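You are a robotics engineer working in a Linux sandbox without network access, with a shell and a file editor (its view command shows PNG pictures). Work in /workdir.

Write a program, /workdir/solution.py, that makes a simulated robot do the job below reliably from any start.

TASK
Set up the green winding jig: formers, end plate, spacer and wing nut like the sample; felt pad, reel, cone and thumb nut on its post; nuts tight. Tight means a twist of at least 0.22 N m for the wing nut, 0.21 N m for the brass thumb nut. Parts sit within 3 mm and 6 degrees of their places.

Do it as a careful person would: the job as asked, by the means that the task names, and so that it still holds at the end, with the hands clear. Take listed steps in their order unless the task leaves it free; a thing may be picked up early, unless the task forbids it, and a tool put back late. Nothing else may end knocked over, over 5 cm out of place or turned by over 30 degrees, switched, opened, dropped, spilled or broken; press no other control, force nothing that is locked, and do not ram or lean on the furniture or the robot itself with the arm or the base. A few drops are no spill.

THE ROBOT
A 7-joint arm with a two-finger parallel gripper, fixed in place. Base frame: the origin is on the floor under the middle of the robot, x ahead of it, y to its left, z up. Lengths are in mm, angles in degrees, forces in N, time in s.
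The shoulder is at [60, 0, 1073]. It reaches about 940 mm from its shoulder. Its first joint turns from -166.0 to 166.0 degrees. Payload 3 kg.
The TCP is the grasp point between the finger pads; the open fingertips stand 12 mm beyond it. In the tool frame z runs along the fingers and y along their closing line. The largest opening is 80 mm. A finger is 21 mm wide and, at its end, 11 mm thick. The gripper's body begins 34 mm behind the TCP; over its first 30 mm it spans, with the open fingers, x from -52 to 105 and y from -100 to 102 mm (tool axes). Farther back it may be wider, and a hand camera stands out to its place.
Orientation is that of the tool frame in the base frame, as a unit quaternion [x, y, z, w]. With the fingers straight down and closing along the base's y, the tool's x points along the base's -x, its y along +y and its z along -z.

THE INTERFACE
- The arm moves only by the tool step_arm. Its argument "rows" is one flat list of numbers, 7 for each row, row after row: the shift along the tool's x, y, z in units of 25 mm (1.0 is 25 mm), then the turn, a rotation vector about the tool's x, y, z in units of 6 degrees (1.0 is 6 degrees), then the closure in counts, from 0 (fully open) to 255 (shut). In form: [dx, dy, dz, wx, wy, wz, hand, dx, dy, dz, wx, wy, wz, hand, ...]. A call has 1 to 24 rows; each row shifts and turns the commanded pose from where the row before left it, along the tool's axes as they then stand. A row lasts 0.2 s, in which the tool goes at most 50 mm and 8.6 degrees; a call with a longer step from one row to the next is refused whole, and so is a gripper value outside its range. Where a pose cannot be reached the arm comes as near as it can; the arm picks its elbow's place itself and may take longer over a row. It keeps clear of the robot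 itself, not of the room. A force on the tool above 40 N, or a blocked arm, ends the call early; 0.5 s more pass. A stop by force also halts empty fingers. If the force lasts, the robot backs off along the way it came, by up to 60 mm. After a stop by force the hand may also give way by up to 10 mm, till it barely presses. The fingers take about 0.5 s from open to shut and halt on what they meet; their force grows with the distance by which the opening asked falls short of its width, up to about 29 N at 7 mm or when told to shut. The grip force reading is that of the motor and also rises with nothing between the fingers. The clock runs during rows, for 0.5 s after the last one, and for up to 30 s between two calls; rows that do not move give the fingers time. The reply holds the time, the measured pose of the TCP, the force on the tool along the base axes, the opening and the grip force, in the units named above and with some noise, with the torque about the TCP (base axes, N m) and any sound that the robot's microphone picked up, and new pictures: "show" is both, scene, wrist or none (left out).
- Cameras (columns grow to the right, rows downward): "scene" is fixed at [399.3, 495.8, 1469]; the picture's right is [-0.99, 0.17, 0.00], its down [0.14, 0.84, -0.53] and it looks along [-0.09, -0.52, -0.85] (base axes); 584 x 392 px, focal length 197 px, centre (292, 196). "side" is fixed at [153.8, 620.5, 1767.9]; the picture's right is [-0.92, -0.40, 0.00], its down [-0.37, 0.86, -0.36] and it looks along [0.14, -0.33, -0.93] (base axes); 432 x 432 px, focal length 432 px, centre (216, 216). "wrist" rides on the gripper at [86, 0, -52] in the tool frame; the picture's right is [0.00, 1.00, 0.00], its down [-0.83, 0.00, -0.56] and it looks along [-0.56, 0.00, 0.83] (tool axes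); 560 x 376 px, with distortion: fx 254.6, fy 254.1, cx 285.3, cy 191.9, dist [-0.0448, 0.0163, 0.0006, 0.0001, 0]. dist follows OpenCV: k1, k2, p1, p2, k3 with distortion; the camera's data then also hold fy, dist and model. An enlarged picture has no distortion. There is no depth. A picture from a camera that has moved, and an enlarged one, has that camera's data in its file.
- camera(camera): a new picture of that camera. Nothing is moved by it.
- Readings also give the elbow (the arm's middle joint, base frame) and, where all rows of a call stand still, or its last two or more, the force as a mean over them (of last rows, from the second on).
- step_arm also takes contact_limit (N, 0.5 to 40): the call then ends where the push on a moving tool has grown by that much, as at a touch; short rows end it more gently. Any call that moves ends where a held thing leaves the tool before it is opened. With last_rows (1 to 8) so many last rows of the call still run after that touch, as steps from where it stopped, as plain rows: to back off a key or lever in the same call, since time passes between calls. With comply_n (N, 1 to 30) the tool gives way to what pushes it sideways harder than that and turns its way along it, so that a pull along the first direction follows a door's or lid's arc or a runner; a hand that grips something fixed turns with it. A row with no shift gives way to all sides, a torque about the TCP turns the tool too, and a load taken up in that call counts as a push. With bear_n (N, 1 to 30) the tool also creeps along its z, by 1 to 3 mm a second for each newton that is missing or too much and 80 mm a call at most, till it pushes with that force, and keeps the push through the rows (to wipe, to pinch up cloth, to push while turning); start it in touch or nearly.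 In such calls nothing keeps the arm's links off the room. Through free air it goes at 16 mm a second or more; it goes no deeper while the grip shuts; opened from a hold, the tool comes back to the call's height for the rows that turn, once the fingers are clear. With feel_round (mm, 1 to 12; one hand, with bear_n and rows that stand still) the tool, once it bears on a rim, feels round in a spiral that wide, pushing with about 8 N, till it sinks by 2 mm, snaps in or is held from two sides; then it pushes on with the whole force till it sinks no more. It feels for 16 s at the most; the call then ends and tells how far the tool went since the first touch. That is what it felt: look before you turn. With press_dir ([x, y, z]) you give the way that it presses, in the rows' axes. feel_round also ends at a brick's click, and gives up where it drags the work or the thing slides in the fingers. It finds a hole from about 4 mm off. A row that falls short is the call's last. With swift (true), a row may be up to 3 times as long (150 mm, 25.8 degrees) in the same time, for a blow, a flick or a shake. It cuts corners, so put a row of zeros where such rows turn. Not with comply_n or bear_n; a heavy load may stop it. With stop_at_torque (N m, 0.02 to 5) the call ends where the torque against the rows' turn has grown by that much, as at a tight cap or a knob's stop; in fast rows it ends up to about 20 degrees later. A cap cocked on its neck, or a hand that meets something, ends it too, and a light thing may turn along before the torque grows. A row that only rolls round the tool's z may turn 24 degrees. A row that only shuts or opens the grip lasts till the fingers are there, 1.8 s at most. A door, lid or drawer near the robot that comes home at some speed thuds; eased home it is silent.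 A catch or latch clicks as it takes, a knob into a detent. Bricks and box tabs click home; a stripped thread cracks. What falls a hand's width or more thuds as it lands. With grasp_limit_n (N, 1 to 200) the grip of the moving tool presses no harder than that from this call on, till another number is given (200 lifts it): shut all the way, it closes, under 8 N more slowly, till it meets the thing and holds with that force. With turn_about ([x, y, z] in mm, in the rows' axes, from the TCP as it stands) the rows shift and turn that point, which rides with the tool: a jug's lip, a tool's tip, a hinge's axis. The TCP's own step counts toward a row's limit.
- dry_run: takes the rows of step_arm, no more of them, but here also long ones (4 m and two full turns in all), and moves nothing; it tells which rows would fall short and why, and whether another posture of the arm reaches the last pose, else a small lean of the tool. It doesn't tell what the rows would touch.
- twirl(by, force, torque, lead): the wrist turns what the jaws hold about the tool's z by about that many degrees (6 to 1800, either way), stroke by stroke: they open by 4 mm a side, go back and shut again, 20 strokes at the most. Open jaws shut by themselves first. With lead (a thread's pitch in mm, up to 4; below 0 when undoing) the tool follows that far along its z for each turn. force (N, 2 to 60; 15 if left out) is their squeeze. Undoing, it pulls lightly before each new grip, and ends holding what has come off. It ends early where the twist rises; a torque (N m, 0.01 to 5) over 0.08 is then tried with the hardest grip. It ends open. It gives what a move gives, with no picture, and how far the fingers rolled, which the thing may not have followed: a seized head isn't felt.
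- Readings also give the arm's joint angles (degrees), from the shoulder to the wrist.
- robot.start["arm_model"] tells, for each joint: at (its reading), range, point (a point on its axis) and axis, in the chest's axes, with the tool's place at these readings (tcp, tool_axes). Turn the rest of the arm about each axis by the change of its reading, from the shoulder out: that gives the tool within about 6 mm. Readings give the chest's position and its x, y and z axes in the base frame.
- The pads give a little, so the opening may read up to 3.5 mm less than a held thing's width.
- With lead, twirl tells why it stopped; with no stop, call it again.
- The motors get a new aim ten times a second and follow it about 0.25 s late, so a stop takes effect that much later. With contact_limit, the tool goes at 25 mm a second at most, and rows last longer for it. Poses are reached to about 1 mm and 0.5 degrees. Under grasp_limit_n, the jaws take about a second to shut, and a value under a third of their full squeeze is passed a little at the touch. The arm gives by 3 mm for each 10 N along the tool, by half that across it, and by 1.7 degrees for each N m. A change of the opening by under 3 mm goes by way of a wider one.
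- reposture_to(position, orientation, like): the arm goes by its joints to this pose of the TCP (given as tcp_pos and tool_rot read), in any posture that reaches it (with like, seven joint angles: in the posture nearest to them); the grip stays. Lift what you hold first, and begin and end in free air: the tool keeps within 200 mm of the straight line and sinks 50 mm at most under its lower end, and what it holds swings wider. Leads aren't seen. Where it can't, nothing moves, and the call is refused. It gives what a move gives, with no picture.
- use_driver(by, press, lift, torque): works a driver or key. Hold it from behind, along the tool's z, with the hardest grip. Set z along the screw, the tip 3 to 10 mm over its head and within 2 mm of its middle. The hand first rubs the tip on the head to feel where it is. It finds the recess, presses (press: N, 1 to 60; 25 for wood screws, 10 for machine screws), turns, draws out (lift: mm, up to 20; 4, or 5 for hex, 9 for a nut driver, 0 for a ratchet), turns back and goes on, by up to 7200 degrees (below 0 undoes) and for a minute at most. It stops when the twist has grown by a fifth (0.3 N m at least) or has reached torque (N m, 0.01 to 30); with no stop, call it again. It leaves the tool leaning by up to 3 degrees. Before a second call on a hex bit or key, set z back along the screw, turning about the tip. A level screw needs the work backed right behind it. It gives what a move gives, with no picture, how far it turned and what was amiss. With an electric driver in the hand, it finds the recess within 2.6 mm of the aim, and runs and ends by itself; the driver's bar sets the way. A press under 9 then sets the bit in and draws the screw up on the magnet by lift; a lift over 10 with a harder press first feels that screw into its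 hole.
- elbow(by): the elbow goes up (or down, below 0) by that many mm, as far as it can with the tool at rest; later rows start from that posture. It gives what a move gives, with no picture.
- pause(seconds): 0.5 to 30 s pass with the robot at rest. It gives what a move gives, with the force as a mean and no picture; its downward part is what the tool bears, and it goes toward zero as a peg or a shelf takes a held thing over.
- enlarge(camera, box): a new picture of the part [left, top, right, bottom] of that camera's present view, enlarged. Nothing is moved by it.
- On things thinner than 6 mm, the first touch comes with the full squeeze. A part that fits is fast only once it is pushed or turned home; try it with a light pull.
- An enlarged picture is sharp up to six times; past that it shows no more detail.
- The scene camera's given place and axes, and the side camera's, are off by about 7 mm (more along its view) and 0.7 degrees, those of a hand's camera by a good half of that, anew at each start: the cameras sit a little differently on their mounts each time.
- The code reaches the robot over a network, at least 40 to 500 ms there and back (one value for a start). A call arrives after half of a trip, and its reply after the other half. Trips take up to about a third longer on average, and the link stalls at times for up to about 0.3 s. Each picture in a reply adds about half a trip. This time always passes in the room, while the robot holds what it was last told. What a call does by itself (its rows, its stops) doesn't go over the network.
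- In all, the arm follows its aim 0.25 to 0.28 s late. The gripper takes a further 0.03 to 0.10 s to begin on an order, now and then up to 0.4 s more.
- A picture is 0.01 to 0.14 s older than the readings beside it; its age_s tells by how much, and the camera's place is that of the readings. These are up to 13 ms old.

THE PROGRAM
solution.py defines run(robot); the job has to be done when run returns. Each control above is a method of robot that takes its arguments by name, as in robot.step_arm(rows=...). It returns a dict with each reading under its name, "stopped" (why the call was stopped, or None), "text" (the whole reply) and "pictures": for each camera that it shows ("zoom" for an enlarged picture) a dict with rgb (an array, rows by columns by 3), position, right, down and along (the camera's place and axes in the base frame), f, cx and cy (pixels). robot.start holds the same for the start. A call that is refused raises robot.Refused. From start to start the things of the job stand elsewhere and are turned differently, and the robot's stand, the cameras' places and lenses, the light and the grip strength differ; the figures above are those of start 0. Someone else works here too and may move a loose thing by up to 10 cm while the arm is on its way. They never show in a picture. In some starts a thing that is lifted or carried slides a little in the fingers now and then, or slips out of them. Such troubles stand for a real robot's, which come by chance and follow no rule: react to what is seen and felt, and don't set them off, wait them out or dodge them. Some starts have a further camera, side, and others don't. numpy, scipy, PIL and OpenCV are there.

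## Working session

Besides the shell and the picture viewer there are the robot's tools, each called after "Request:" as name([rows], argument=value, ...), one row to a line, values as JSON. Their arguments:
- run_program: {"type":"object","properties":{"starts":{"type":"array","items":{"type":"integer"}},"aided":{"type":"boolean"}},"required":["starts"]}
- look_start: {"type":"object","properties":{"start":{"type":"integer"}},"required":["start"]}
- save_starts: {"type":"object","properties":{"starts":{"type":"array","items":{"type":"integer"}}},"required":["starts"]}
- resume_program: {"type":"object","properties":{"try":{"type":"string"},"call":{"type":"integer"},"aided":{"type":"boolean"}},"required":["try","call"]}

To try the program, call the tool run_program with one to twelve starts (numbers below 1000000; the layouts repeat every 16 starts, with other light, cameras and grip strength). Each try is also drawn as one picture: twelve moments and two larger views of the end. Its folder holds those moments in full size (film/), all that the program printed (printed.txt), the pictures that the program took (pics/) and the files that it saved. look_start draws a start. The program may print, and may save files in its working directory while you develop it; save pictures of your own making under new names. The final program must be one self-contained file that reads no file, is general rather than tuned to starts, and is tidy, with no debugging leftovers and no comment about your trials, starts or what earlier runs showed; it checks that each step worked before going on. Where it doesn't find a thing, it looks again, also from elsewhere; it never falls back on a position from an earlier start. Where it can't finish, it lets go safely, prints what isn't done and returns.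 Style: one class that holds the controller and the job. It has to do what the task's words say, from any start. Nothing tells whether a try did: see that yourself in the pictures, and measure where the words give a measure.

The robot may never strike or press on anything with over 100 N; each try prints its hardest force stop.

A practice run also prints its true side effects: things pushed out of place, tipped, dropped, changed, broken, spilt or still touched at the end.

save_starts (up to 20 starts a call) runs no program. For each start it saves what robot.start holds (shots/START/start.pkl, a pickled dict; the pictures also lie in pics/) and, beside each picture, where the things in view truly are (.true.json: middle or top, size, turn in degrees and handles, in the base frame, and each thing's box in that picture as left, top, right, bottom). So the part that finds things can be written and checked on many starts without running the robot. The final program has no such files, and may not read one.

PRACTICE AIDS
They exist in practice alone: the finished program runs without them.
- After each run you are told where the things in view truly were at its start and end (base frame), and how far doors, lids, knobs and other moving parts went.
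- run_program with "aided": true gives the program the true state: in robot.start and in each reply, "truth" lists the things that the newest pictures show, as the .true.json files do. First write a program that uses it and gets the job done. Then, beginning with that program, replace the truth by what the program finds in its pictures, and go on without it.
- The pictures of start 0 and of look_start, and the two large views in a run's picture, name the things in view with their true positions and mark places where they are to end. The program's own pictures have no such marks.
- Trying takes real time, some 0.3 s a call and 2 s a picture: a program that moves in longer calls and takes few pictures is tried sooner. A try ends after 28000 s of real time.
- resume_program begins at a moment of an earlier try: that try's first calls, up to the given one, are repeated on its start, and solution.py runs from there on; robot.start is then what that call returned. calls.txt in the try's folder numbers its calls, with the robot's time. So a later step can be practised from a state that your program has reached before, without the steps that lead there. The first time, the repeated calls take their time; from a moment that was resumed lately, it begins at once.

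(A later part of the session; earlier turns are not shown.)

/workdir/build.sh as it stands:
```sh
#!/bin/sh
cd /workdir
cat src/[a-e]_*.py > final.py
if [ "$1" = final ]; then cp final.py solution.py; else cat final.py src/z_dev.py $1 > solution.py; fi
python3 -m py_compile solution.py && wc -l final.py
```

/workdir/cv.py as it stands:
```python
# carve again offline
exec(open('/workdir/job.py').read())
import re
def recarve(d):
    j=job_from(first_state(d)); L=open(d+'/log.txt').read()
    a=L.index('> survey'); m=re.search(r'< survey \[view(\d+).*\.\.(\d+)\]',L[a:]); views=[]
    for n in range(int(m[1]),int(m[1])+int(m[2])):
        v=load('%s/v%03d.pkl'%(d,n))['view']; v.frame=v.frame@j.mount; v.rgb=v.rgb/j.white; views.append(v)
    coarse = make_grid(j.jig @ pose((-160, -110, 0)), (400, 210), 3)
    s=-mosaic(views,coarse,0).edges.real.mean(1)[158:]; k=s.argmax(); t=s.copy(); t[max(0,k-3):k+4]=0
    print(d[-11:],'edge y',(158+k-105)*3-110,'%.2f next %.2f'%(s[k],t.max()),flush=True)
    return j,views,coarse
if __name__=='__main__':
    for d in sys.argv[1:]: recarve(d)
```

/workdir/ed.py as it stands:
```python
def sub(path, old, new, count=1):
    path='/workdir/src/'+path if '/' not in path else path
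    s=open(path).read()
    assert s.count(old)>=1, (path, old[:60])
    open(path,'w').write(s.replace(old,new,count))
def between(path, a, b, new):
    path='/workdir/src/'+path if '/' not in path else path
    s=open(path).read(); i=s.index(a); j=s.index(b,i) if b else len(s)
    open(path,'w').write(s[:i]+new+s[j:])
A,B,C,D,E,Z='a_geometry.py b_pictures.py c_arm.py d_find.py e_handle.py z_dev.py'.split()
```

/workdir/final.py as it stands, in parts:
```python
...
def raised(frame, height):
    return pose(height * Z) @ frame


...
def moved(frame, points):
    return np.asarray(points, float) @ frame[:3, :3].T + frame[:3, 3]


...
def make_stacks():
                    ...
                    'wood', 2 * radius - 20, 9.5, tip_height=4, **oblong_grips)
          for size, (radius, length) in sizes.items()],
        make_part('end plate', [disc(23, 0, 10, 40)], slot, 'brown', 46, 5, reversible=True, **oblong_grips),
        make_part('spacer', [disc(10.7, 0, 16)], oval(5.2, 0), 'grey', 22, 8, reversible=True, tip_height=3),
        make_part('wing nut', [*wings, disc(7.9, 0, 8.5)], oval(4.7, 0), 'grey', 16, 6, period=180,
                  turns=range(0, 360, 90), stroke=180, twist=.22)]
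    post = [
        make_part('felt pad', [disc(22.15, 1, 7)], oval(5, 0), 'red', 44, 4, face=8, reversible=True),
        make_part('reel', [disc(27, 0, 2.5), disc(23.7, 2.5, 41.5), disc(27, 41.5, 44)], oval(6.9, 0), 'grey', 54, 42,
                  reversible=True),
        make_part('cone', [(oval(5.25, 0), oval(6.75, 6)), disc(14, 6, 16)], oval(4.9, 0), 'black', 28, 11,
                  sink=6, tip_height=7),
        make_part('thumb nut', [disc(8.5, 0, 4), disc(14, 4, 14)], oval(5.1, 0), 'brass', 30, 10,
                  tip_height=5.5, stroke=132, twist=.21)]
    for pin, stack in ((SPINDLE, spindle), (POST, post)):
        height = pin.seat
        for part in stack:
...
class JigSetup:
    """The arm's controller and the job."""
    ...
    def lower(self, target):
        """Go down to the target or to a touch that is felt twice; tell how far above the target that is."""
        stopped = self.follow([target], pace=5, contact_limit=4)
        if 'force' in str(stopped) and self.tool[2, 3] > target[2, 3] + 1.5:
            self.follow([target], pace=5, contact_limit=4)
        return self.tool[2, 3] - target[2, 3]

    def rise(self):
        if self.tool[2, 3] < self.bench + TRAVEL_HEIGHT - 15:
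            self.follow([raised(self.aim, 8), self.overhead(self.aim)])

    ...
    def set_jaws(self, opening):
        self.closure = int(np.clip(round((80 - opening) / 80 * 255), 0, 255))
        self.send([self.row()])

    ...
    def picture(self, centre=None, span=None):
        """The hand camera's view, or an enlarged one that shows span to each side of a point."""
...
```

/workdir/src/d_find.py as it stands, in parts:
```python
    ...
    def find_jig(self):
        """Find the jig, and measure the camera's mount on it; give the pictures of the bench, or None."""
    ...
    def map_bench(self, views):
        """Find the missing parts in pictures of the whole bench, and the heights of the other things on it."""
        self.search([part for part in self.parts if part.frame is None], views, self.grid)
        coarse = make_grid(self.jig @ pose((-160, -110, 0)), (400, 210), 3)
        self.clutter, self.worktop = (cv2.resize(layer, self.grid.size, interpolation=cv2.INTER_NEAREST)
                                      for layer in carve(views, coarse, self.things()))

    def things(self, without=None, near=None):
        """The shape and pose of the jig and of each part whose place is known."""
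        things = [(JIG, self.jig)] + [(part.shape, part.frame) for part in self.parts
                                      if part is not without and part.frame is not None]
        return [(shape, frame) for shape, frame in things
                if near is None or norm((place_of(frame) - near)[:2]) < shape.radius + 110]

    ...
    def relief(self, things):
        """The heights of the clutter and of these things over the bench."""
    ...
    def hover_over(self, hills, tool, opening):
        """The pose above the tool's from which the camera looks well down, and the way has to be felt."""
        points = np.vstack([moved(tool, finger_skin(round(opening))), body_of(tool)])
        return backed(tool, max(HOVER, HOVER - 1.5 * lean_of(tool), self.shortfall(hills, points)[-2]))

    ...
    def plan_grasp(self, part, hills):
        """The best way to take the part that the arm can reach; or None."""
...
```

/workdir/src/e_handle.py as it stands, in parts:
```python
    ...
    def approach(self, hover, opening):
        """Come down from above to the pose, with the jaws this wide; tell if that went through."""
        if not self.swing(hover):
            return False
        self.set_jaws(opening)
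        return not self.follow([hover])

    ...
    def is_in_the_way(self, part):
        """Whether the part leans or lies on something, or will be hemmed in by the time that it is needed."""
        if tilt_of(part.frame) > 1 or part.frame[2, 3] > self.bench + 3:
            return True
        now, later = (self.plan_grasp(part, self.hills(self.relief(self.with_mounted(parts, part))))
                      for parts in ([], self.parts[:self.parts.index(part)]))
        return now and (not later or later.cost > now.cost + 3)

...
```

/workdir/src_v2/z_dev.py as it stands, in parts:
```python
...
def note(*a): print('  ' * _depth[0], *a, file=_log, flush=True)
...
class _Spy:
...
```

```bash
cd /workdir && cat src/b_pictures.py
```

```text
# ---------------------------------------------------------------- pictures

def make_view(picture):
    """A picture free of distortion, with its camera's matrix and pose."""
    lens = np.array([[picture['f'], 0, picture['cx'] - .5],
                     [0, picture.get('fy') or picture['f'], picture['cy'] - .5], [0, 0, 1]])
    rgb = np.ascontiguousarray(picture['rgb'])
    if picture.get('dist') is not None:
        maps = cv2.initUndistortRectifyMap(lens, np.array(picture['dist'], float), None, lens, rgb.shape[1::-1],
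                                           cv2.CV_32FC1)
        rgb = cv2.remap(rgb, *maps, cv2.INTER_CUBIC, borderMode=cv2.BORDER_REPLICATE)
    axes = Rotation.from_matrix(np.column_stack([picture['right'], picture['down'], picture['along']]))
    frame = pose(picture['position'], np.degrees(axes.as_rotvec()))
    rgb = rgb.astype(np.float32)
    return Record(rgb=rgb, tone=cv2.GaussianBlur(16 * np.sqrt(rgb + 8), (0, 0), .7), lens=lens, frame=frame,
                  clear=np.ones(rgb.shape[:2], np.float32))


def pixels(lens, camera, points):
    rays = moved(inv(camera), points) @ lens.T
    return rays[..., :2] / np.maximum(rays[..., 2:], 1)


def sample(image, spots):
    spots = np.asarray(spots, np.float32)
    return cv2.remap(image, spots.reshape(len(spots), -1, 2), None, cv2.INTER_LINEAR).reshape(
        spots.shape[:-1] + image.shape[2:])


def make_grid(frame, size, cell):
    """A level grid of (columns, rows) cells centred on the frame; matrix takes a cell to the base frame."""
    corner = pose((-(size[0] // 2) * cell, -(size[1] // 2) * cell, 0))
    return Record(matrix=frame @ corner @ np.diag([cell, cell, 1, 1]), size=tuple(size), cell=cell)


def cells(grid, points):
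    return moved(inv(grid.matrix), points)[..., :2]


def rectify(view, image, grid, height=0):
    """One of the view's images laid onto the grid's plane, raised by height; 0 where it doesn't show."""
    homography = view.lens @ (inv(view.frame) @ grid.matrix @ pose(height * Z))[:3, [0, 1, 3]]
    flat = cv2.warpPerspective(image, homography, grid.size, flags=cv2.INTER_LINEAR | cv2.WARP_INVERSE_MAP)
    across, down, depth = homography[2]
    flat[across * np.arange(grid.size[0]) <= -depth - down * np.arange(grid.size[1])[:, None]] = 0
    return flat


def edge_field(view, grid, height=0):
    """Edges on the grid as complex numbers with twice the gradient's angle, and where the view shows the grid."""
    centre = moved(grid.matrix, (*np.divide(grid.size, 2), 0))
    shrink = grid.cell * view.lens[0, 0] / norm(place_of(view.frame) - centre)
    tone = cv2.GaussianBlur(view.tone, (0, 0), .5 * shrink) if shrink > 1.5 else view.tone
    flat = rectify(view, tone, grid, height)
    shown = cv2.erode(rectify(view, view.clear, grid, height), np.ones((3, 3))) > .99
    across, down = cv2.Sobel(flat, -1, 1, 0, scale=.125), cv2.Sobel(flat, -1, 0, 1, scale=.125)
    ones = np.ones(3, np.float32)
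    field = (across ** 2 - down ** 2) @ ones + 2j * ((across * down) @ ones)
    return shown * field / (np.abs(field) + 25), shown


def edge_stamp(grid, points, steps):
    """The edge field that these samples (in cells) would make."""
    stamp = np.zeros(grid.size[::-1], np.complex64)
    along = steps @ [1, 1j]
    values = -along ** 2 / (np.abs(along) + 1e-9)
    low = np.floor(points).astype(int)
    for corner in product((0, 1), repeat=2):
        share = np.prod(1 - np.abs(points - low - corner), axis=1)
        np.add.at(stamp, tuple(((low + corner) % grid.size).T[::-1]), share * values)
    return stamp


def sweep(shape, views, guesses, reach, rises=(0,), cell=1., screens=(), keep=1):
    """Slide each guessed pose by up to reach, and up by each of rises; give those that meet the most edges."""
    centre = np.mean([moved(guess, shape.middle) for guess in guesses], axis=0)
    size = fft.next_fast_len(int(2 * (1.4 * shape.radius + 1.5 * reach) / cell))
    grid = make_grid(pose(centre), (size, size), cell)
    eyes = [place_of(view.frame) for view in views]
    spectra = [fft.fft2(np.array([edge_field(view, grid, rise)[0] for rise in rises], np.complex64)) for view in views]
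    slides = np.arange(-int(reach / cell), int(reach / cell) + 1)
    found = []
    for guess in guesses:
        total = 0
        for eye, spectrum in zip(eyes, spectra):
            points, steps = outline(shape, guess, eye, screens)
            rays = moved(guess, [points, points + steps]) - eye
            starts, ends = cells(grid, eye + rays * (centre - eye)[2] / rays[..., 2:])
            stamp = edge_stamp(grid, starts, ends - starts)
            total = total + spectrum * np.conj(fft.fft2(stamp))
        scores = fft.ifft2(total).real[:, slides[:, None], slides]
        rise, row, column = np.unravel_index(scores.argmax(), scores.shape)
        found.append((scores.max(), pose((slides[column] * cell, slides[row] * cell, rises[rise])) @ guess))
    return [frame for _, frame in sorted(found, key=lambda entry: -entry[0])[:keep]]


def match_edges(shape, frame, view, span, screens):
    """For the edge samples in sight, the nearest edge in the picture within span across them."""
    points, steps = outline(shape, frame, place_of(view.frame), screens)
    spots = pixels(view.lens, view.frame, moved(frame, points))
    if len(points):
        shown = sample(view.clear, spots) > .99
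        points, steps, spots = points[shown], steps[shown], spots[shown]
    if not len(points):
        return None
    scale = view.lens[0, 0] / norm(moved(frame, shape.middle) - place_of(view.frame))
    along = pixels(view.lens, view.frame, moved(frame, points + steps)) - spots
    lengths, along = norm(along, axis=1) / scale, unit(along)
    across = along[:, ::-1] * [1, -1]
    reach, stride = max(span * scale, 2), max(scale / 8, .5)
    offsets = stride * np.arange(-int(reach / stride) - 2, int(reach / stride) + 3)
    lines = spots[:, None] + offsets[:, None] * across[:, None]
    profile = sum(sample(view.tone, lines + 3 * stride * k * along[:, None]) for k in (-1, 0, 1)) / 3
    slope = norm(profile[:, 2:] - profile[:, :-2], axis=2)
    before, here, after = slope[:, :-2], slope[:, 1:-1], slope[:, 2:]
    merit = ((here > before) & (here >= after)) * np.sqrt(here) * np.exp(-(offsets[2:-2] / reach) ** 2)
    best = np.arange(len(points)), merit.argmax(1)
    bend = np.minimum(before[best] - 2 * here[best] + after[best], -1e-6)
    offset = offsets[2:-2][best[1]] + stride * np.clip((before[best] - after[best]) / (2 * bend), -1, 1)
    strength = (merit[best] > 0) * np.clip((here[best] - 1.5) / 4, 0, 1)
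    return Record(view=view, points=points, targets=spots + offset[:, None] * across, across=across / scale,
                  misses=offset / scale, lengths=lengths, strength=strength, blur=max(.4, .9 / scale))


FIXED = (.001,) * 6
SLIDING = (30, 30, .001, .001, .001, .001)
LEVEL = (30, 30, .001, .001, .001, 30)
FREE = (10, 10, 10, 30, 30, 30)


def fit(shape, frame, views, freedom, spans=(2.5, 1.5, .8, .8), screens=()):
    """Fit a pose to the edges in the views; freedom is its room to shift along the axes and to turn about them.

    support is the share of the outline that lies on edges, evidence the length of it less a part of the rest.
    """
    centre, stiffness, change = moved(frame, shape.middle), np.array(freedom, float) ** -2, np.zeros(6)

    def changed(values):
        return pose(centre + values[:3], values[3:]) @ pose(-centre) @ frame

    def misses(values):
        return np.concatenate([((pixels(m.view.lens, m.view.frame, moved(changed(values), m.points)) - m.targets)
                                * m.across).sum(1) for m in matches])

    for span in spans:
        matches = [m for m in (match_edges(shape, changed(change), view, span, screens) for view in views) if m]
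        if not matches:
            return Record(frame=frame, support=0., evidence=0.)
        trust = np.concatenate([m.lengths * m.strength / m.blur ** 2 for m in matches])
        blur = np.concatenate([np.full(len(m.points), m.blur) for m in matches])
        now, step = misses(change), np.zeros(6)
        slopes = np.column_stack([(misses(change + .01 * nudge) - now) / .01 for nudge in np.eye(6)])
        for _ in range(4):
            weights = trust / (1 + ((now + slopes @ step) / np.maximum(span / 3, blur / 2)) ** 2)
            step = -np.linalg.solve(slopes.T * weights @ slopes + np.diag(stiffness),
                                    slopes.T * weights @ now + stiffness * change)
        change = change + step
    lengths = np.concatenate([m.lengths for m in matches])
    agreement = np.concatenate([m.strength for m in matches]) * np.exp(-(misses(change) / blur) ** 2 / 2)
    return Record(frame=changed(change), support=lengths @ agreement / lengths.sum(),
                  evidence=lengths @ (agreement - .35) / len(views))


def best_fit(shape, guesses, views, freedom, screens=()):
    return max((fit(shape, guess, views, freedom, screens=screens) for guess in guesses), key=lambda f: f.evidence)


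def solve_mount(jig, views):
    """The jig's pose and the camera's offset from its given mount that best explain all views; or None."""
    marks, sightings = JIG.points[::10], []
    for view in views:
        shown = sample(view.clear, pixels(view.lens, view.frame, moved(jig, marks))) > .99
        if shown.mean() > .5:
            own = fit(JIG, sweep(JIG, [view], [jig], 26, cell=2)[0], [view], (20, 20, 20, 3, 3, 3), (5, 3, 2, 1))
            if own.support > .45:
                sightings.append((view, marks[shown], pixels(view.lens, view.frame, moved(own.frame, marks[shown]))))

    def unpack(values):
        return jig @ pose(values[:3], values[3] * Z), pose(values[4:7], values[7:])

    def misses(values):
        frame, mount = unpack(values)
        return np.concatenate([values[4:] / [4, 4, 8, .6, .6, .6], *[
            (pixels(view.lens, view.frame @ mount, moved(frame, points)) - spots).ravel() * 300 / view.lens[0, 0]
            for view, points, spots in sightings]])

    solution = optimize.least_squares(misses, np.zeros(10), loss='soft_l1')
    return unpack(solution.x) if len(sightings) > 4 and np.median(np.abs(solution.fun)) < 1 else None


def spot_jig(view):
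    """The rough pose, up to half a turn, of a green patch of the jig's size within the arm's reach; or None."""
    grid = make_grid(pose((SHOULDER[0], 0, USUAL_BENCH + BASE_HEIGHT)), (640, 640), 3)
    red, green, blue = np.moveaxis(rectify(view, view.rgb / np.median(view.rgb, (0, 1)) ** .5, grid), 2, 0)
    mask = (green > 1.2 * red + .1) & (green > 1.08 * blue + .1)
    mask = cv2.morphologyEx(cv2.morphologyEx(mask.astype(np.uint8), cv2.MORPH_OPEN, np.ones((3, 3))),
                            cv2.MORPH_CLOSE, np.ones((9, 9)))
    best, least = None, 110
    for contour in cv2.findContours(mask, cv2.RETR_EXTERNAL, cv2.CHAIN_APPROX_SIMPLE)[0]:
        centre, sides, yaw = cv2.minAreaRect(contour)
        misfit = norm(np.sort(sides) * grid.cell - (109, 213))
        position = moved(grid.matrix, (*centre, -BASE_HEIGHT))
        if misfit < least and 250 < norm((position - SHOULDER)[:2]) < 880:
            best, least = pose(position, (yaw + 90 * (sides[0] < sides[1])) * Z), misfit
    return best


def recognise_jig(view):
    """The jig's pose from one view of the hand camera; or None."""
    rough = spot_jig(view)
    if rough is None:
        return None
    guesses = [rough @ spin((half + turn) * Z) for half in (0, 180) for turn in range(-6, 7, 2)]
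    found = fit(JIG, sweep(JIG, [view], guesses, 30, cell=2)[0], [view], (30, 30, 30, 3, 3, 30), (5, 3, 2))
    return pose(place_of(found.frame), yaw_of(found.frame) * Z) if found.support > .5 else None


def bench_colour(views, grid):
    shades = np.vstack([rectify(view, view.rgb, grid)[rectify(view, view.clear, grid) > .99][::17] for view in views])
    return np.median(shades[shades.sum(1) > np.median(shades.sum(1))], axis=0)


def coloured(rgb, colour):
    """Which of these colours, given as shares of the bench's, are the named one."""
    red, green, blue = np.moveaxis(rgb + .01, -1, 0)
    tones = (red + green + blue) / 3, red / green, blue / green
    return np.all([(low < tone) & (tone < high) for tone, (low, high) in zip(tones, COLOURS[colour])], axis=0)


def has_colour(part, frame, views):
    """Whether the part, lying so, shows its colour in the views."""
    marks = moved(frame, np.vstack([oval(.35 * part.width, z) for z in (part.face - 1, part.face - 3)]))
    return max(coloured(sample(view.rgb, pixels(view.lens, view.frame, marks)), part.colour).mean()
               for view in views) > .45


def mosaic(views, grid, height):
    """The views' edges and colours, blended on the grid's plane raised by height."""
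    edges, rgb, weights = 0, 0, .02
    rows, columns = np.indices(grid.size[::-1], np.float32)
    for view in views:
        field, shown = edge_field(view, grid, height)
        column, row = map(float, cells(grid, place_of(view.frame)))
        weight = shown / (1 + (((columns - column) ** 2 + (rows - row) ** 2) * (grid.cell / 180) ** 2) ** 2)
        edges, weights = edges + weight * field, weights + weight
        rgb = rgb + weight[..., None] * rectify(view, view.rgb, grid, height)
    return Record(grid=grid, edges=edges / weights, rgb=rgb / weights[..., None])


def likely_places(part, plan):
    """Level poses where a mosaic looks most like the part: in its outline, its colour and as a patch of its size."""
    grid, spectrum = plan.grid, fft.fft2(plan.edges)
    turns, outlines = range(0, part.period or 1, 10), []
    for turn in turns:
        points, steps = outline(part.shape, spin(turn * Z), 1e4 * Z)
        top = points[:, 2] > part.face - 4
        points, steps = (moved(spin(turn * Z), samples[top])[:, :2] / grid.cell for samples in (points, steps))
        stamp = edge_stamp(grid, points, steps)
        outlines.append(fft.ifft2(spectrum * np.conj(fft.fft2(stamp))).real / norm(steps, axis=1).sum())
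    size = max(part.width, part.shape.radius) / grid.cell

    def blurred(layer, share):
        return cv2.GaussianBlur(layer.astype(np.float32), (0, 0), share * size)

    tint = coloured(plan.rgb, part.colour)
    if part.colour == 'grey':
        straight = np.hypot(blurred(plan.edges.real, .75), blurred(plan.edges.imag, .75))
        patch = blurred(np.abs(plan.edges), .3) - blurred(np.abs(plan.edges), 1) - straight
    else:
        patch = blurred(tint, .3) - blurred(tint, 1)
    score = (np.max(outlines, axis=0) + patch) * (.3 + blurred(tint, .3))
    peaks = np.argwhere((score == ndimage.maximum_filter(score, int(1.5 * size))) & (score > .1))
    return [pose(moved(grid.matrix, (column, row, 0)),
                 (yaw_of(grid.matrix) + turns[np.argmax([layer[row, column] for layer in outlines])]) * Z)
            for row, column in peaks[np.argsort(-score[tuple(peaks.T)])[:25]]]


def cover(image, spots, value):
    """Fill the convex hull of the spots."""
    return cv2.fillConvexPoly(image, cv2.convexHull(np.round(16 * spots).astype(np.int32)), value, shift=4)


def carve(views, grid, things):
    """The heights of whatever else than the known things hides the bench in the views, and where the bench is."""
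    levels = np.arange(0, 220, 6)
    seen, free = np.zeros((2, len(levels), *grid.size[::-1]), np.uint8)
    for view in views:
        unknown = np.ones(view.clear.shape, np.uint8)
        for shape, frame in things:
            for solid in shape.solids:
                cover(unknown, pixels(view.lens, view.frame, moved(frame, np.vstack(solid))), 0)
        gap = cv2.distanceTransform(unknown, cv2.DIST_L2, 3)
        rgb = cv2.GaussianBlur(view.rgb, (0, 0), 1) + .02
        brightness = rgb.mean(2)
        neutral = np.ptp(rgb, axis=2) < .11 * brightness
        plain = (gap < 3) | neutral & ((gap < 10) | (brightness > .62 * np.percentile(brightness[neutral], 75)))
        verdict = view.clear * (1 + cv2.morphologyEx(plain.astype(np.uint8), cv2.MORPH_CLOSE, np.ones((3, 3))))
        for level, height in enumerate(levels):
            layer = rectify(view, verdict, grid, height)
            seen[level] += layer > .99
            free[level] += layer > 1.99
    bare = cv2.morphologyEx((free[0] > .8 * seen[0]).astype(np.uint8), cv2.MORPH_OPEN, np.ones((7, 7)))
    left, top, width, _ = cv2.boundingRect(
        max(cv2.findContours(bare, cv2.RETR_EXTERNAL, cv2.CHAIN_APPROX_SIMPLE)[0], key=cv2.contourArea))
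    straight = -mosaic(views, grid, 0).edges.real.mean(1)
    front = len(straight) - 1 - straight[::-1][:len(straight) // 4].argmax()
    bench = cv2.rectangle(0 * bare, (left + 2, top + 2), (left + width - 3, int(front) - 2), 1, cv2.FILLED)
    filled = np.logical_and.accumulate((free < 2) & (free <= .3 * seen)).sum(0).astype(np.float32)
    return cv2.morphologyEx(bench * filled * levels[1].item(), cv2.MORPH_OPEN, np.ones((2, 2))), bench
```

```bash
cd /workdir && cat > xgrip.py <<'EOF'

def run(robot):
    job = JigSetup(_Spy(robot))
    try:
        job.map_bench(job.find_jig())
        part = job.parts[8]
        hills = job.hills(job.relief(job.things(part)))
        grasp = job.plan_grasp(part, hills)
        job.approach(job.hover_over(hills, grasp.tool, grasp.opening), grasp.opening)
        for h in (42, 38, 36, 35, 34, 32, 28, 22):
            job.lower(raised(grasp.tool, h - 42))
            job.set_jaws(0)
            print('reel', h, round(job.tool[2, 3] - job.bench, 1), job.opening, job.reply['finger_force'], job.reply['ft_force'])
            if h in (35, 28): job.picture(moved(part.frame, part.shape.middle), 50)
            job.set_jaws(grasp.opening)
        job.rise()
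    except Exception: note(_tb.format_exc()); print(_tb.format_exc()[-600:])
EOF
./build.sh xgrip.py
```

```text
1422 final.py
```

Request:
run_program(starts=[96], aided=true)

```text
start 96: the program ran to its end; ended at 138 s after 92 calls; force stops 0; side effects: none; picture: runs/039_start96/film.png
truly, at the start (base frame, mm): largest former middle [484.0, 265.0, 767.0], turned -32.0 degrees; large former middle [326.0, 416.0, 767.0], turned 106.0 degrees; small former middle [557.0, 146.0, 767.0], turned -103.0 degrees; smallest former middle [395.0, 324.0, 767.0], turned -39.0 degrees; end plate middle [372.0, 531.0, 765.0], turned -139.0 degrees; aluminium spacer middle [472.0, 511.0, 768.0], turned -56.0 degrees; red felt pad middle [550.0, 366.0, 764.0], turned -57.0 degrees; copper reel middle [602.0, 320.0, 782.0], turned -45.0 degrees; black cone middle [243.0, 615.0, 770.0], turned -157.0 degrees; wing nut middle [447.0, 445.0, 768.0], turned 58.0 degrees; brass thumb nut middle [230.0, 446.0, 773.0], turned 8.0 degrees; cone holder middle [85.0, 679.0, 768.0], turned 45.0 degrees
truly, at the end (base frame, mm): largest former middle [484.0, 265.0, 767.0], turned -32.0 degrees; large former middle [326.0, 416.0, 767.0], turned 106.0 degrees; small former middle [557.0, 146.0, 767.0], turned -103.0 degrees; smallest former middle [395.0, 324.0, 767.0], turned -39.0 degrees; end plate middle [372.0, 531.0, 765.0], turned -139.0 degrees; aluminium spacer middle [472.0, 511.0, 768.0], turned -56.0 degrees; red felt pad middle [550.0, 366.0, 764.0], turned -57.0 degrees; copper reel middle [604.0, 320.0, 782.0], turned -45.0 degrees; black cone middle [243.0, 615.0, 770.0], turned -157.0 degrees; wing nut middle [447.0, 445.0,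 768.0], turned 58.0 degrees; brass thumb nut middle [230.0, 446.0, 773.0], turned 8.0 degrees; oil can middle [704.0, 364.0, 853.0], turned 155.0 degrees; rewound fan stator middle [707.0, 566.0, 837.0], turned -155.0 degrees; rewound fan bottom cover middle [707.0, 566.0, 778.0], turned -155.0 degrees; plastic tub middle [502.0, 700.0, 803.0], turned 135.0 degrees
reel 42 42.0 52.2 23.7 [-0.3, 0.3, 0.3]
reel 38 38.2 52.0 24.2 [0.1, 0.2, -1.0]
reel 36 36.4 52.0 23.3 [-0.4, 0.5, -0.1]
reel 35 35.1 52.0 24.0 [0.4, -0.1, -0.1]
reel 34 33.9 52.0 24.3 [0.5, -0.2, 0.2]
reel 32 31.8 52.0 23.9 [0.2, 1.1, -0.5]
reel 28 27.6 51.9 24.1 [-0.8, -0.4, -0.1]
reel 22 22.2 52.0 24.3 [-1.4, 1.3, 0.2]
```

```bash
cd /workdir && awk '/> clear_the_way/,/< clear_the_way/' runs/038_start105/log.txt | grep -E 'is_in_the_way|< plan_grasp|< landing|> examine|< free_spots|> pick_up|> carry' | cut -c1-230 | head -90
```

```text
       > is_in_the_way reel 
         < plan_grasp {tool=<628.3 374.0 802.3 y-30.0 t0.0> hold=<-0.0 0.0 42.0 y-165.0 t0.0> span=54.23 opening=68.23 cost=0.00} cpu 0.5 real 159
         < plan_grasp {tool=<628.3 374.0 802.3 y-30.0 t0.0> hold=<-0.0 0.0 42.0 y-165.0 t0.0> span=54.23 opening=68.23 cost=0.00} cpu 0.4 real 161
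       < is_in_the_way False cpu 1.0 real 161
       > is_in_the_way thumb nut 
       < is_in_the_way True cpu 0.0 real 161
       > pick_up thumb nut 
         < plan_grasp {tool=<412.5 394.9 782.8 y-105.3 t23.4> hold=<1.6 1.3 19.6 y30.0 t2.3> span=30.74 opening=44.74 cost=6.01} cpu 0.7 real 163
           < free_spots array cpu 0.1 real 179
         < landing <667.8 205.5 780.3 y-65.5 t2.3> cpu 0.1 real 179
         > carry <667.8 205.5 780.3 y-65.5 t2.3> array 
         > examine thumb nut [668.3, 203.9, 760.3] 
       > is_in_the_way thumb nut 
         < plan_grasp {tool=<670.1 203.9 777.8 y118.4 t0.0> hold=<0.0 0.0 17.5 y120.0 t0.0> span=28.12 opening=42.12 cost=0.00} cpu 0.3 real 208
         < plan_grasp {tool=<670.1 203.9 777.8 y118.4 t0.0> hold=<0.0 0.0 17.5 y120.0 t0.0> span=28.12 opening=42.12 cost=0.00} cpu 0.3 real 208
       < is_in_the_way False cpu 0.7 real 208
       > is_in_the_way wing nut 
         < plan_grasp {tool=<873.3 145.1 776.7 y171.7 t20.0> hold=<5.6 0.0 15.4 y0.0 t20.0> span=15.80 opening=29.80 cost=5.79} cpu 0.4 real 209
         < plan_grasp {tool=<873.3 145.1 776.7 y171.7 t20.0> hold=<5.6 0.0 15.4 y0.0 t20.0> span=15.80 opening=29.80 cost=5.79} cpu 0.5 real 209
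       < is_in_the_way False cpu 1.0 real 209
       > is_in_the_way cone 
         < plan_grasp {tool=<468.7 594.7 779.3 y-152.4 t0.0> hold=<-0.0 0.0 19.0 y75.0 t0.0> span=28.12 opening=42.12 cost=4.32} cpu 0.5 real 210
         < plan_grasp {tool=<468.7 594.7 779.3 y-152.4 t0.0> hold=<-0.0 0.0 19.0 y75.0 t0.0> span=28.12 opening=42.12 cost=35.64} cpu 3.0 real 215
       < is_in_the_way True cpu 3.6 real 215
       > pick_up cone 
         < plan_grasp {tool=<468.7 594.7 779.3 y-152.4 t0.0> hold=<-0.0 0.0 19.0 y75.0 t0.0> span=28.12 opening=42.12 cost=4.32} cpu 0.6 real 216
           < free_spots array cpu 0.0 real 236
         < landing <718.6 228.2 779.8 y-152.3 t0.0> cpu 0.1 real 236
         > carry <718.6 228.2 779.8 y-152.3 t0.0> array 
         > examine cone [718.6, 229.3, 760.3] 
       > is_in_the_way cone 
         < plan_grasp {tool=<723.5 227.2 779.3 y152.6 t0.0> hold=<6.0 0.0 19.0 y150.0 t0.0> span=28.12 opening=42.12 cost=1.19} cpu 0.5 real 262
         < plan_grasp {tool=<723.5 227.2 779.3 y152.6 t0.0> hold=<6.0 0.0 19.0 y150.0 t0.0> span=28.12 opening=42.12 cost=1.19} cpu 0.5 real 263
       < is_in_the_way False cpu 1.0 real 263
       > is_in_the_way spacer 
         < plan_grasp {tool=<518.4 542.3 775.3 y179.3 t0.0> hold=<0.0 0.0 15.0 y45.0 t0.0> span=21.40 opening=35.40 cost=2.52} cpu 0.5 real 264
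         < plan_grasp {tool=<518.4 542.3 775.3 y44.3 t0.0> hold=<-0.0 -0.0 15.0 y-90.0 t0.0> span=21.40 opening=35.40 cost=5.11} cpu 0.8 real 265
       < is_in_the_way False cpu 1.4 real 265
       > is_in_the_way smallest former 
         < plan_grasp {tool=<693.2 289.5 776.3 y-149.1 t0.0> hold=<0.0 0.0 16.0 y-0.0 t0.0> span=32.00 opening=46.00 cost=3.31} cpu 0.2 real 266
         < plan_grasp {tool=<693.2 289.5 776.3 y-149.1 t0.0> hold=<0.0 0.0 16.0 y-0.0 t0.0> span=32.00 opening=46.00 cost=3.31} cpu 0.2 real 266
       < is_in_the_way False cpu 0.6 real 266
       > is_in_the_way large former 
         < plan_grasp {tool=<566.8 245.7 776.3 y147.1 t0.0> hold=<0.0 0.0 16.0 y-0.0 t0.0> span=48.00 opening=62.00 cost=0.79} cpu 0.2 real 267
         < plan_grasp {tool=<566.8 245.7 776.3 y147.1 t0.0> hold=<0.0 0.0 16.0 y-0.0 t0.0> span=48.00 opening=62.00 cost=0.79} cpu 0.2 real 267
       < is_in_the_way False cpu 0.5 real 267
       > is_in_the_way small former 
         < plan_grasp {tool=<828.0 40.8 776.3 y-95.1 t0.0> hold=<-0.0 0.0 16.0 y0.0 t0.0> span=40.00 opening=54.00 cost=0.00} cpu 0.2 real 268
         < plan_grasp {tool=<828.0 40.8 776.3 y-95.1 t0.0> hold=<-0.0 0.0 16.0 y0.0 t0.0> span=40.00 opening=54.00 cost=0.00} cpu 0.2 real 268
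       < is_in_the_way False cpu 0.5 real 268
       > is_in_the_way end plate 
         < plan_grasp {tool=<586.8 499.5 773.8 y-70.4 t0.0> hold=<-0.0 0.0 13.5 y180.0 t0.0> span=58.19 opening=72.19 cost=5.52} cpu 0.3 real 269
         < plan_grasp {tool=<586.8 499.5 777.5 y133.6 t30.0> hold=<-8.6 0.0 14.8 y0.0 t30.0> span=46.00 opening=60.00 cost=8.81} cpu 0.5 real 270
       < is_in_the_way True cpu 0.9 real 270
       > pick_up end plate 
         < plan_grasp {tool=<586.8 499.5 773.8 y-70.4 t0.0> hold=<-0.0 0.0 13.5 y180.0 t0.0> span=58.19 opening=72.19 cost=5.52} cpu 0.2 real 271
           < free_spots array cpu 0.0 real 285
         < landing <595.6 487.0 774.3 y-90.6 t0.0> cpu 0.1 real 285
         > carry <595.6 487.0 774.3 y-90.6 t0.0> array 
         > examine end plate [596.5, 486.6, 760.3] 
       > is_in_the_way end plate 
         < plan_grasp {tool=<595.9 481.7 773.8 y-90.6 t0.0> hold=<0.0 0.0 13.5 y180.0 t0.0> span=46.00 opening=60.00 cost=1.23} cpu 0.1 real 305
         < plan_grasp {tool=<601.7 494.4 773.8 y-114.6 t0.0> hold=<14.0 0.0 13.5 y180.0 t0.0> span=59.93 opening=73.93 cost=5.98} cpu 0.2 real 306
       < is_in_the_way True cpu 0.4 real 306
       > pick_up end plate 
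         < plan_grasp {tool=<595.9 481.7 773.8 y-90.6 t0.0> hold=<0.0 0.0 13.5 y180.0 t0.0> span=46.00 opening=60.00 cost=1.23} cpu 0.1 real 306
           < free_spots array cpu 0.0 real 320
         < landing <595.6 487.0 774.3 y-90.4 t0.0> cpu 0.1 real 320
         > carry <595.6 487.0 774.3 y-90.4 t0.0> array 
         > examine end plate [595.0, 487.3, 760.3] 
       > is_in_the_way end plate 
         < plan_grasp {tool=<595.0 486.2 773.8 y-90.7 t0.0> hold=<0.0 0.0 13.5 y180.0 t0.0> span=46.00 opening=60.00 cost=1.23} cpu 0.2 real 339
         < plan_grasp {tool=<600.8 498.9 773.8 y-114.7 t0.0> hold=<14.0 -0.0 13.5 y180.0 t0.0> span=59.93 opening=73.93 cost=5.98} cpu 0.3 real 340
       < is_in_the_way True cpu 0.5 real 340
       > pick_up end plate 
         < plan_grasp {tool=<595.0 486.2 773.8 y-90.7 t0.0> hold=<0.0 0.0 13.5 y180.0 t0.0> span=46.00 opening=60.00 cost=1.23} cpu 0.1 real 340
           < free_spots array cpu 0.0 real 352
         < landing <595.6 487.0 774.3 y-90.5 t0.0> cpu 0.1 real 352
         > carry <595.6 487.0 774.3 y-90.5 t0.0> array 
         > examine end plate [594.9, 486.8, 760.3] 
       > is_in_the_way end plate 
         < plan_grasp {tool=<594.9 486.9 773.8 y-90.8 t0.0> hold=<0.0 0.0 13.5 y180.0 t0.0> span=46.00 opening=60.00 cost=1.23} cpu 0.3 real 371
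         < plan_grasp {tool=<600.7 499.6 773.8 y-114.8 t0.0> hold=<14.0 0.0 13.5 y180.0 t0.0> span=59.93 opening=73.93 cost=5.98} cpu 0.5 real 372
       < is_in_the_way True cpu 1.0 real 372
       > pick_up end plate 
         < plan_grasp {tool=<594.9 486.9 773.8 y-90.8 t0.0> hold=<0.0 0.0 13.5 y180.0 t0.0> span=46.00 opening=60.00 cost=1.23} cpu 0.3 real 372
           < free_spots array cpu 0.0 real 386
         < landing <595.6 487.0 774.3 y-90.6 t0.0> cpu 0.1 real 386
         > carry <595.6 487.0 774.3 y-90.6 t0.0> array 
         > examine end plate [594.7, 486.6, 760.3] 
```

```bash
cd /workdir && cat mapv.py ctx.py | head -50; ls runs/038_start105/*.pkl | grep state | head -3
```

```text
exec(open('/workdir/cv.py').read().replace("__name__=='__main__'","False"))
tiles=[]
for d in sys.argv[1:]:
    j,views,coarse=recarve(d)
    h,b=carve(views,coarse,j.things())
    m=np.clip(mosaic(views,coarse,0).rgb*200,0,255).astype(np.uint8)
    c=cv2.applyColorMap(np.clip(h*1.5,0,255).astype(np.uint8),cv2.COLORMAP_JET); c[b==0]//=3
    tiles.append(np.hstack([m[...,::-1],c])[::-1])
rows=[np.hstack(tiles[i:i+2]) for i in range(0,len(tiles)-1,2)]
cv2.imwrite('tmp/maps.png',np.vstack(rows))
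# ctx.py dir 'pattern' before after : compact context round matches
import re,sys
d,p,b,a=sys.argv[1],sys.argv[2],int(sys.argv[3]),int(sys.argv[4])
def ok(l): 
    s=l.strip(); return s and not s.startswith(('err','STOPTEXT','> lower','< lower','> plan_grasp','> height_on','> look_again','< look_again','> view_round','= sweep')) and ' repo ' not in s
L=[l for l in open(d+'/log.txt').read().split('\n') if ok(l)]
def sh(l):
    l=l.strip(); l=re.sub(r' cpu .*| q \[.*?\]| t\d+(?= <)| Tz \S+|frame=|hold=<.*?> ','',l)
    return l.replace('stopped in row','STOP').replace('support','s').replace('evidence','e').replace("{'contact_limit': 4}",'cl').replace('the force on the tool changed by as much as was ask','touch')[:int(sys.argv[5]) if len(sys.argv)>5 else 135]
for i,l in enumerate(L):
    if re.search(p,l): print('--',d.split('_')[-1]); print('\n'.join(sh(x) for x in L[max(0,i-b):i+a+1]))
runs/038_start105/state_cone_456.pkl
runs/038_start105/state_end_plate_241.pkl
runs/038_start105/state_felt_pad_354.pkl
```

```bash
cd /workdir && mkdir -p tmp && cat > tmp/e1.py <<'EOF'
from ed import *
sub(E,"later.cost > now.cost + 3)","later.cost > max(now.cost, 6) + 3)")
sub(A,"'grey', 54, 42,","'grey', 54, 38,")
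EOF
PYTHONPATH=. python3 tmp/e1.py && ./build.sh && nproc
```

```text
1422 final.py
2
```

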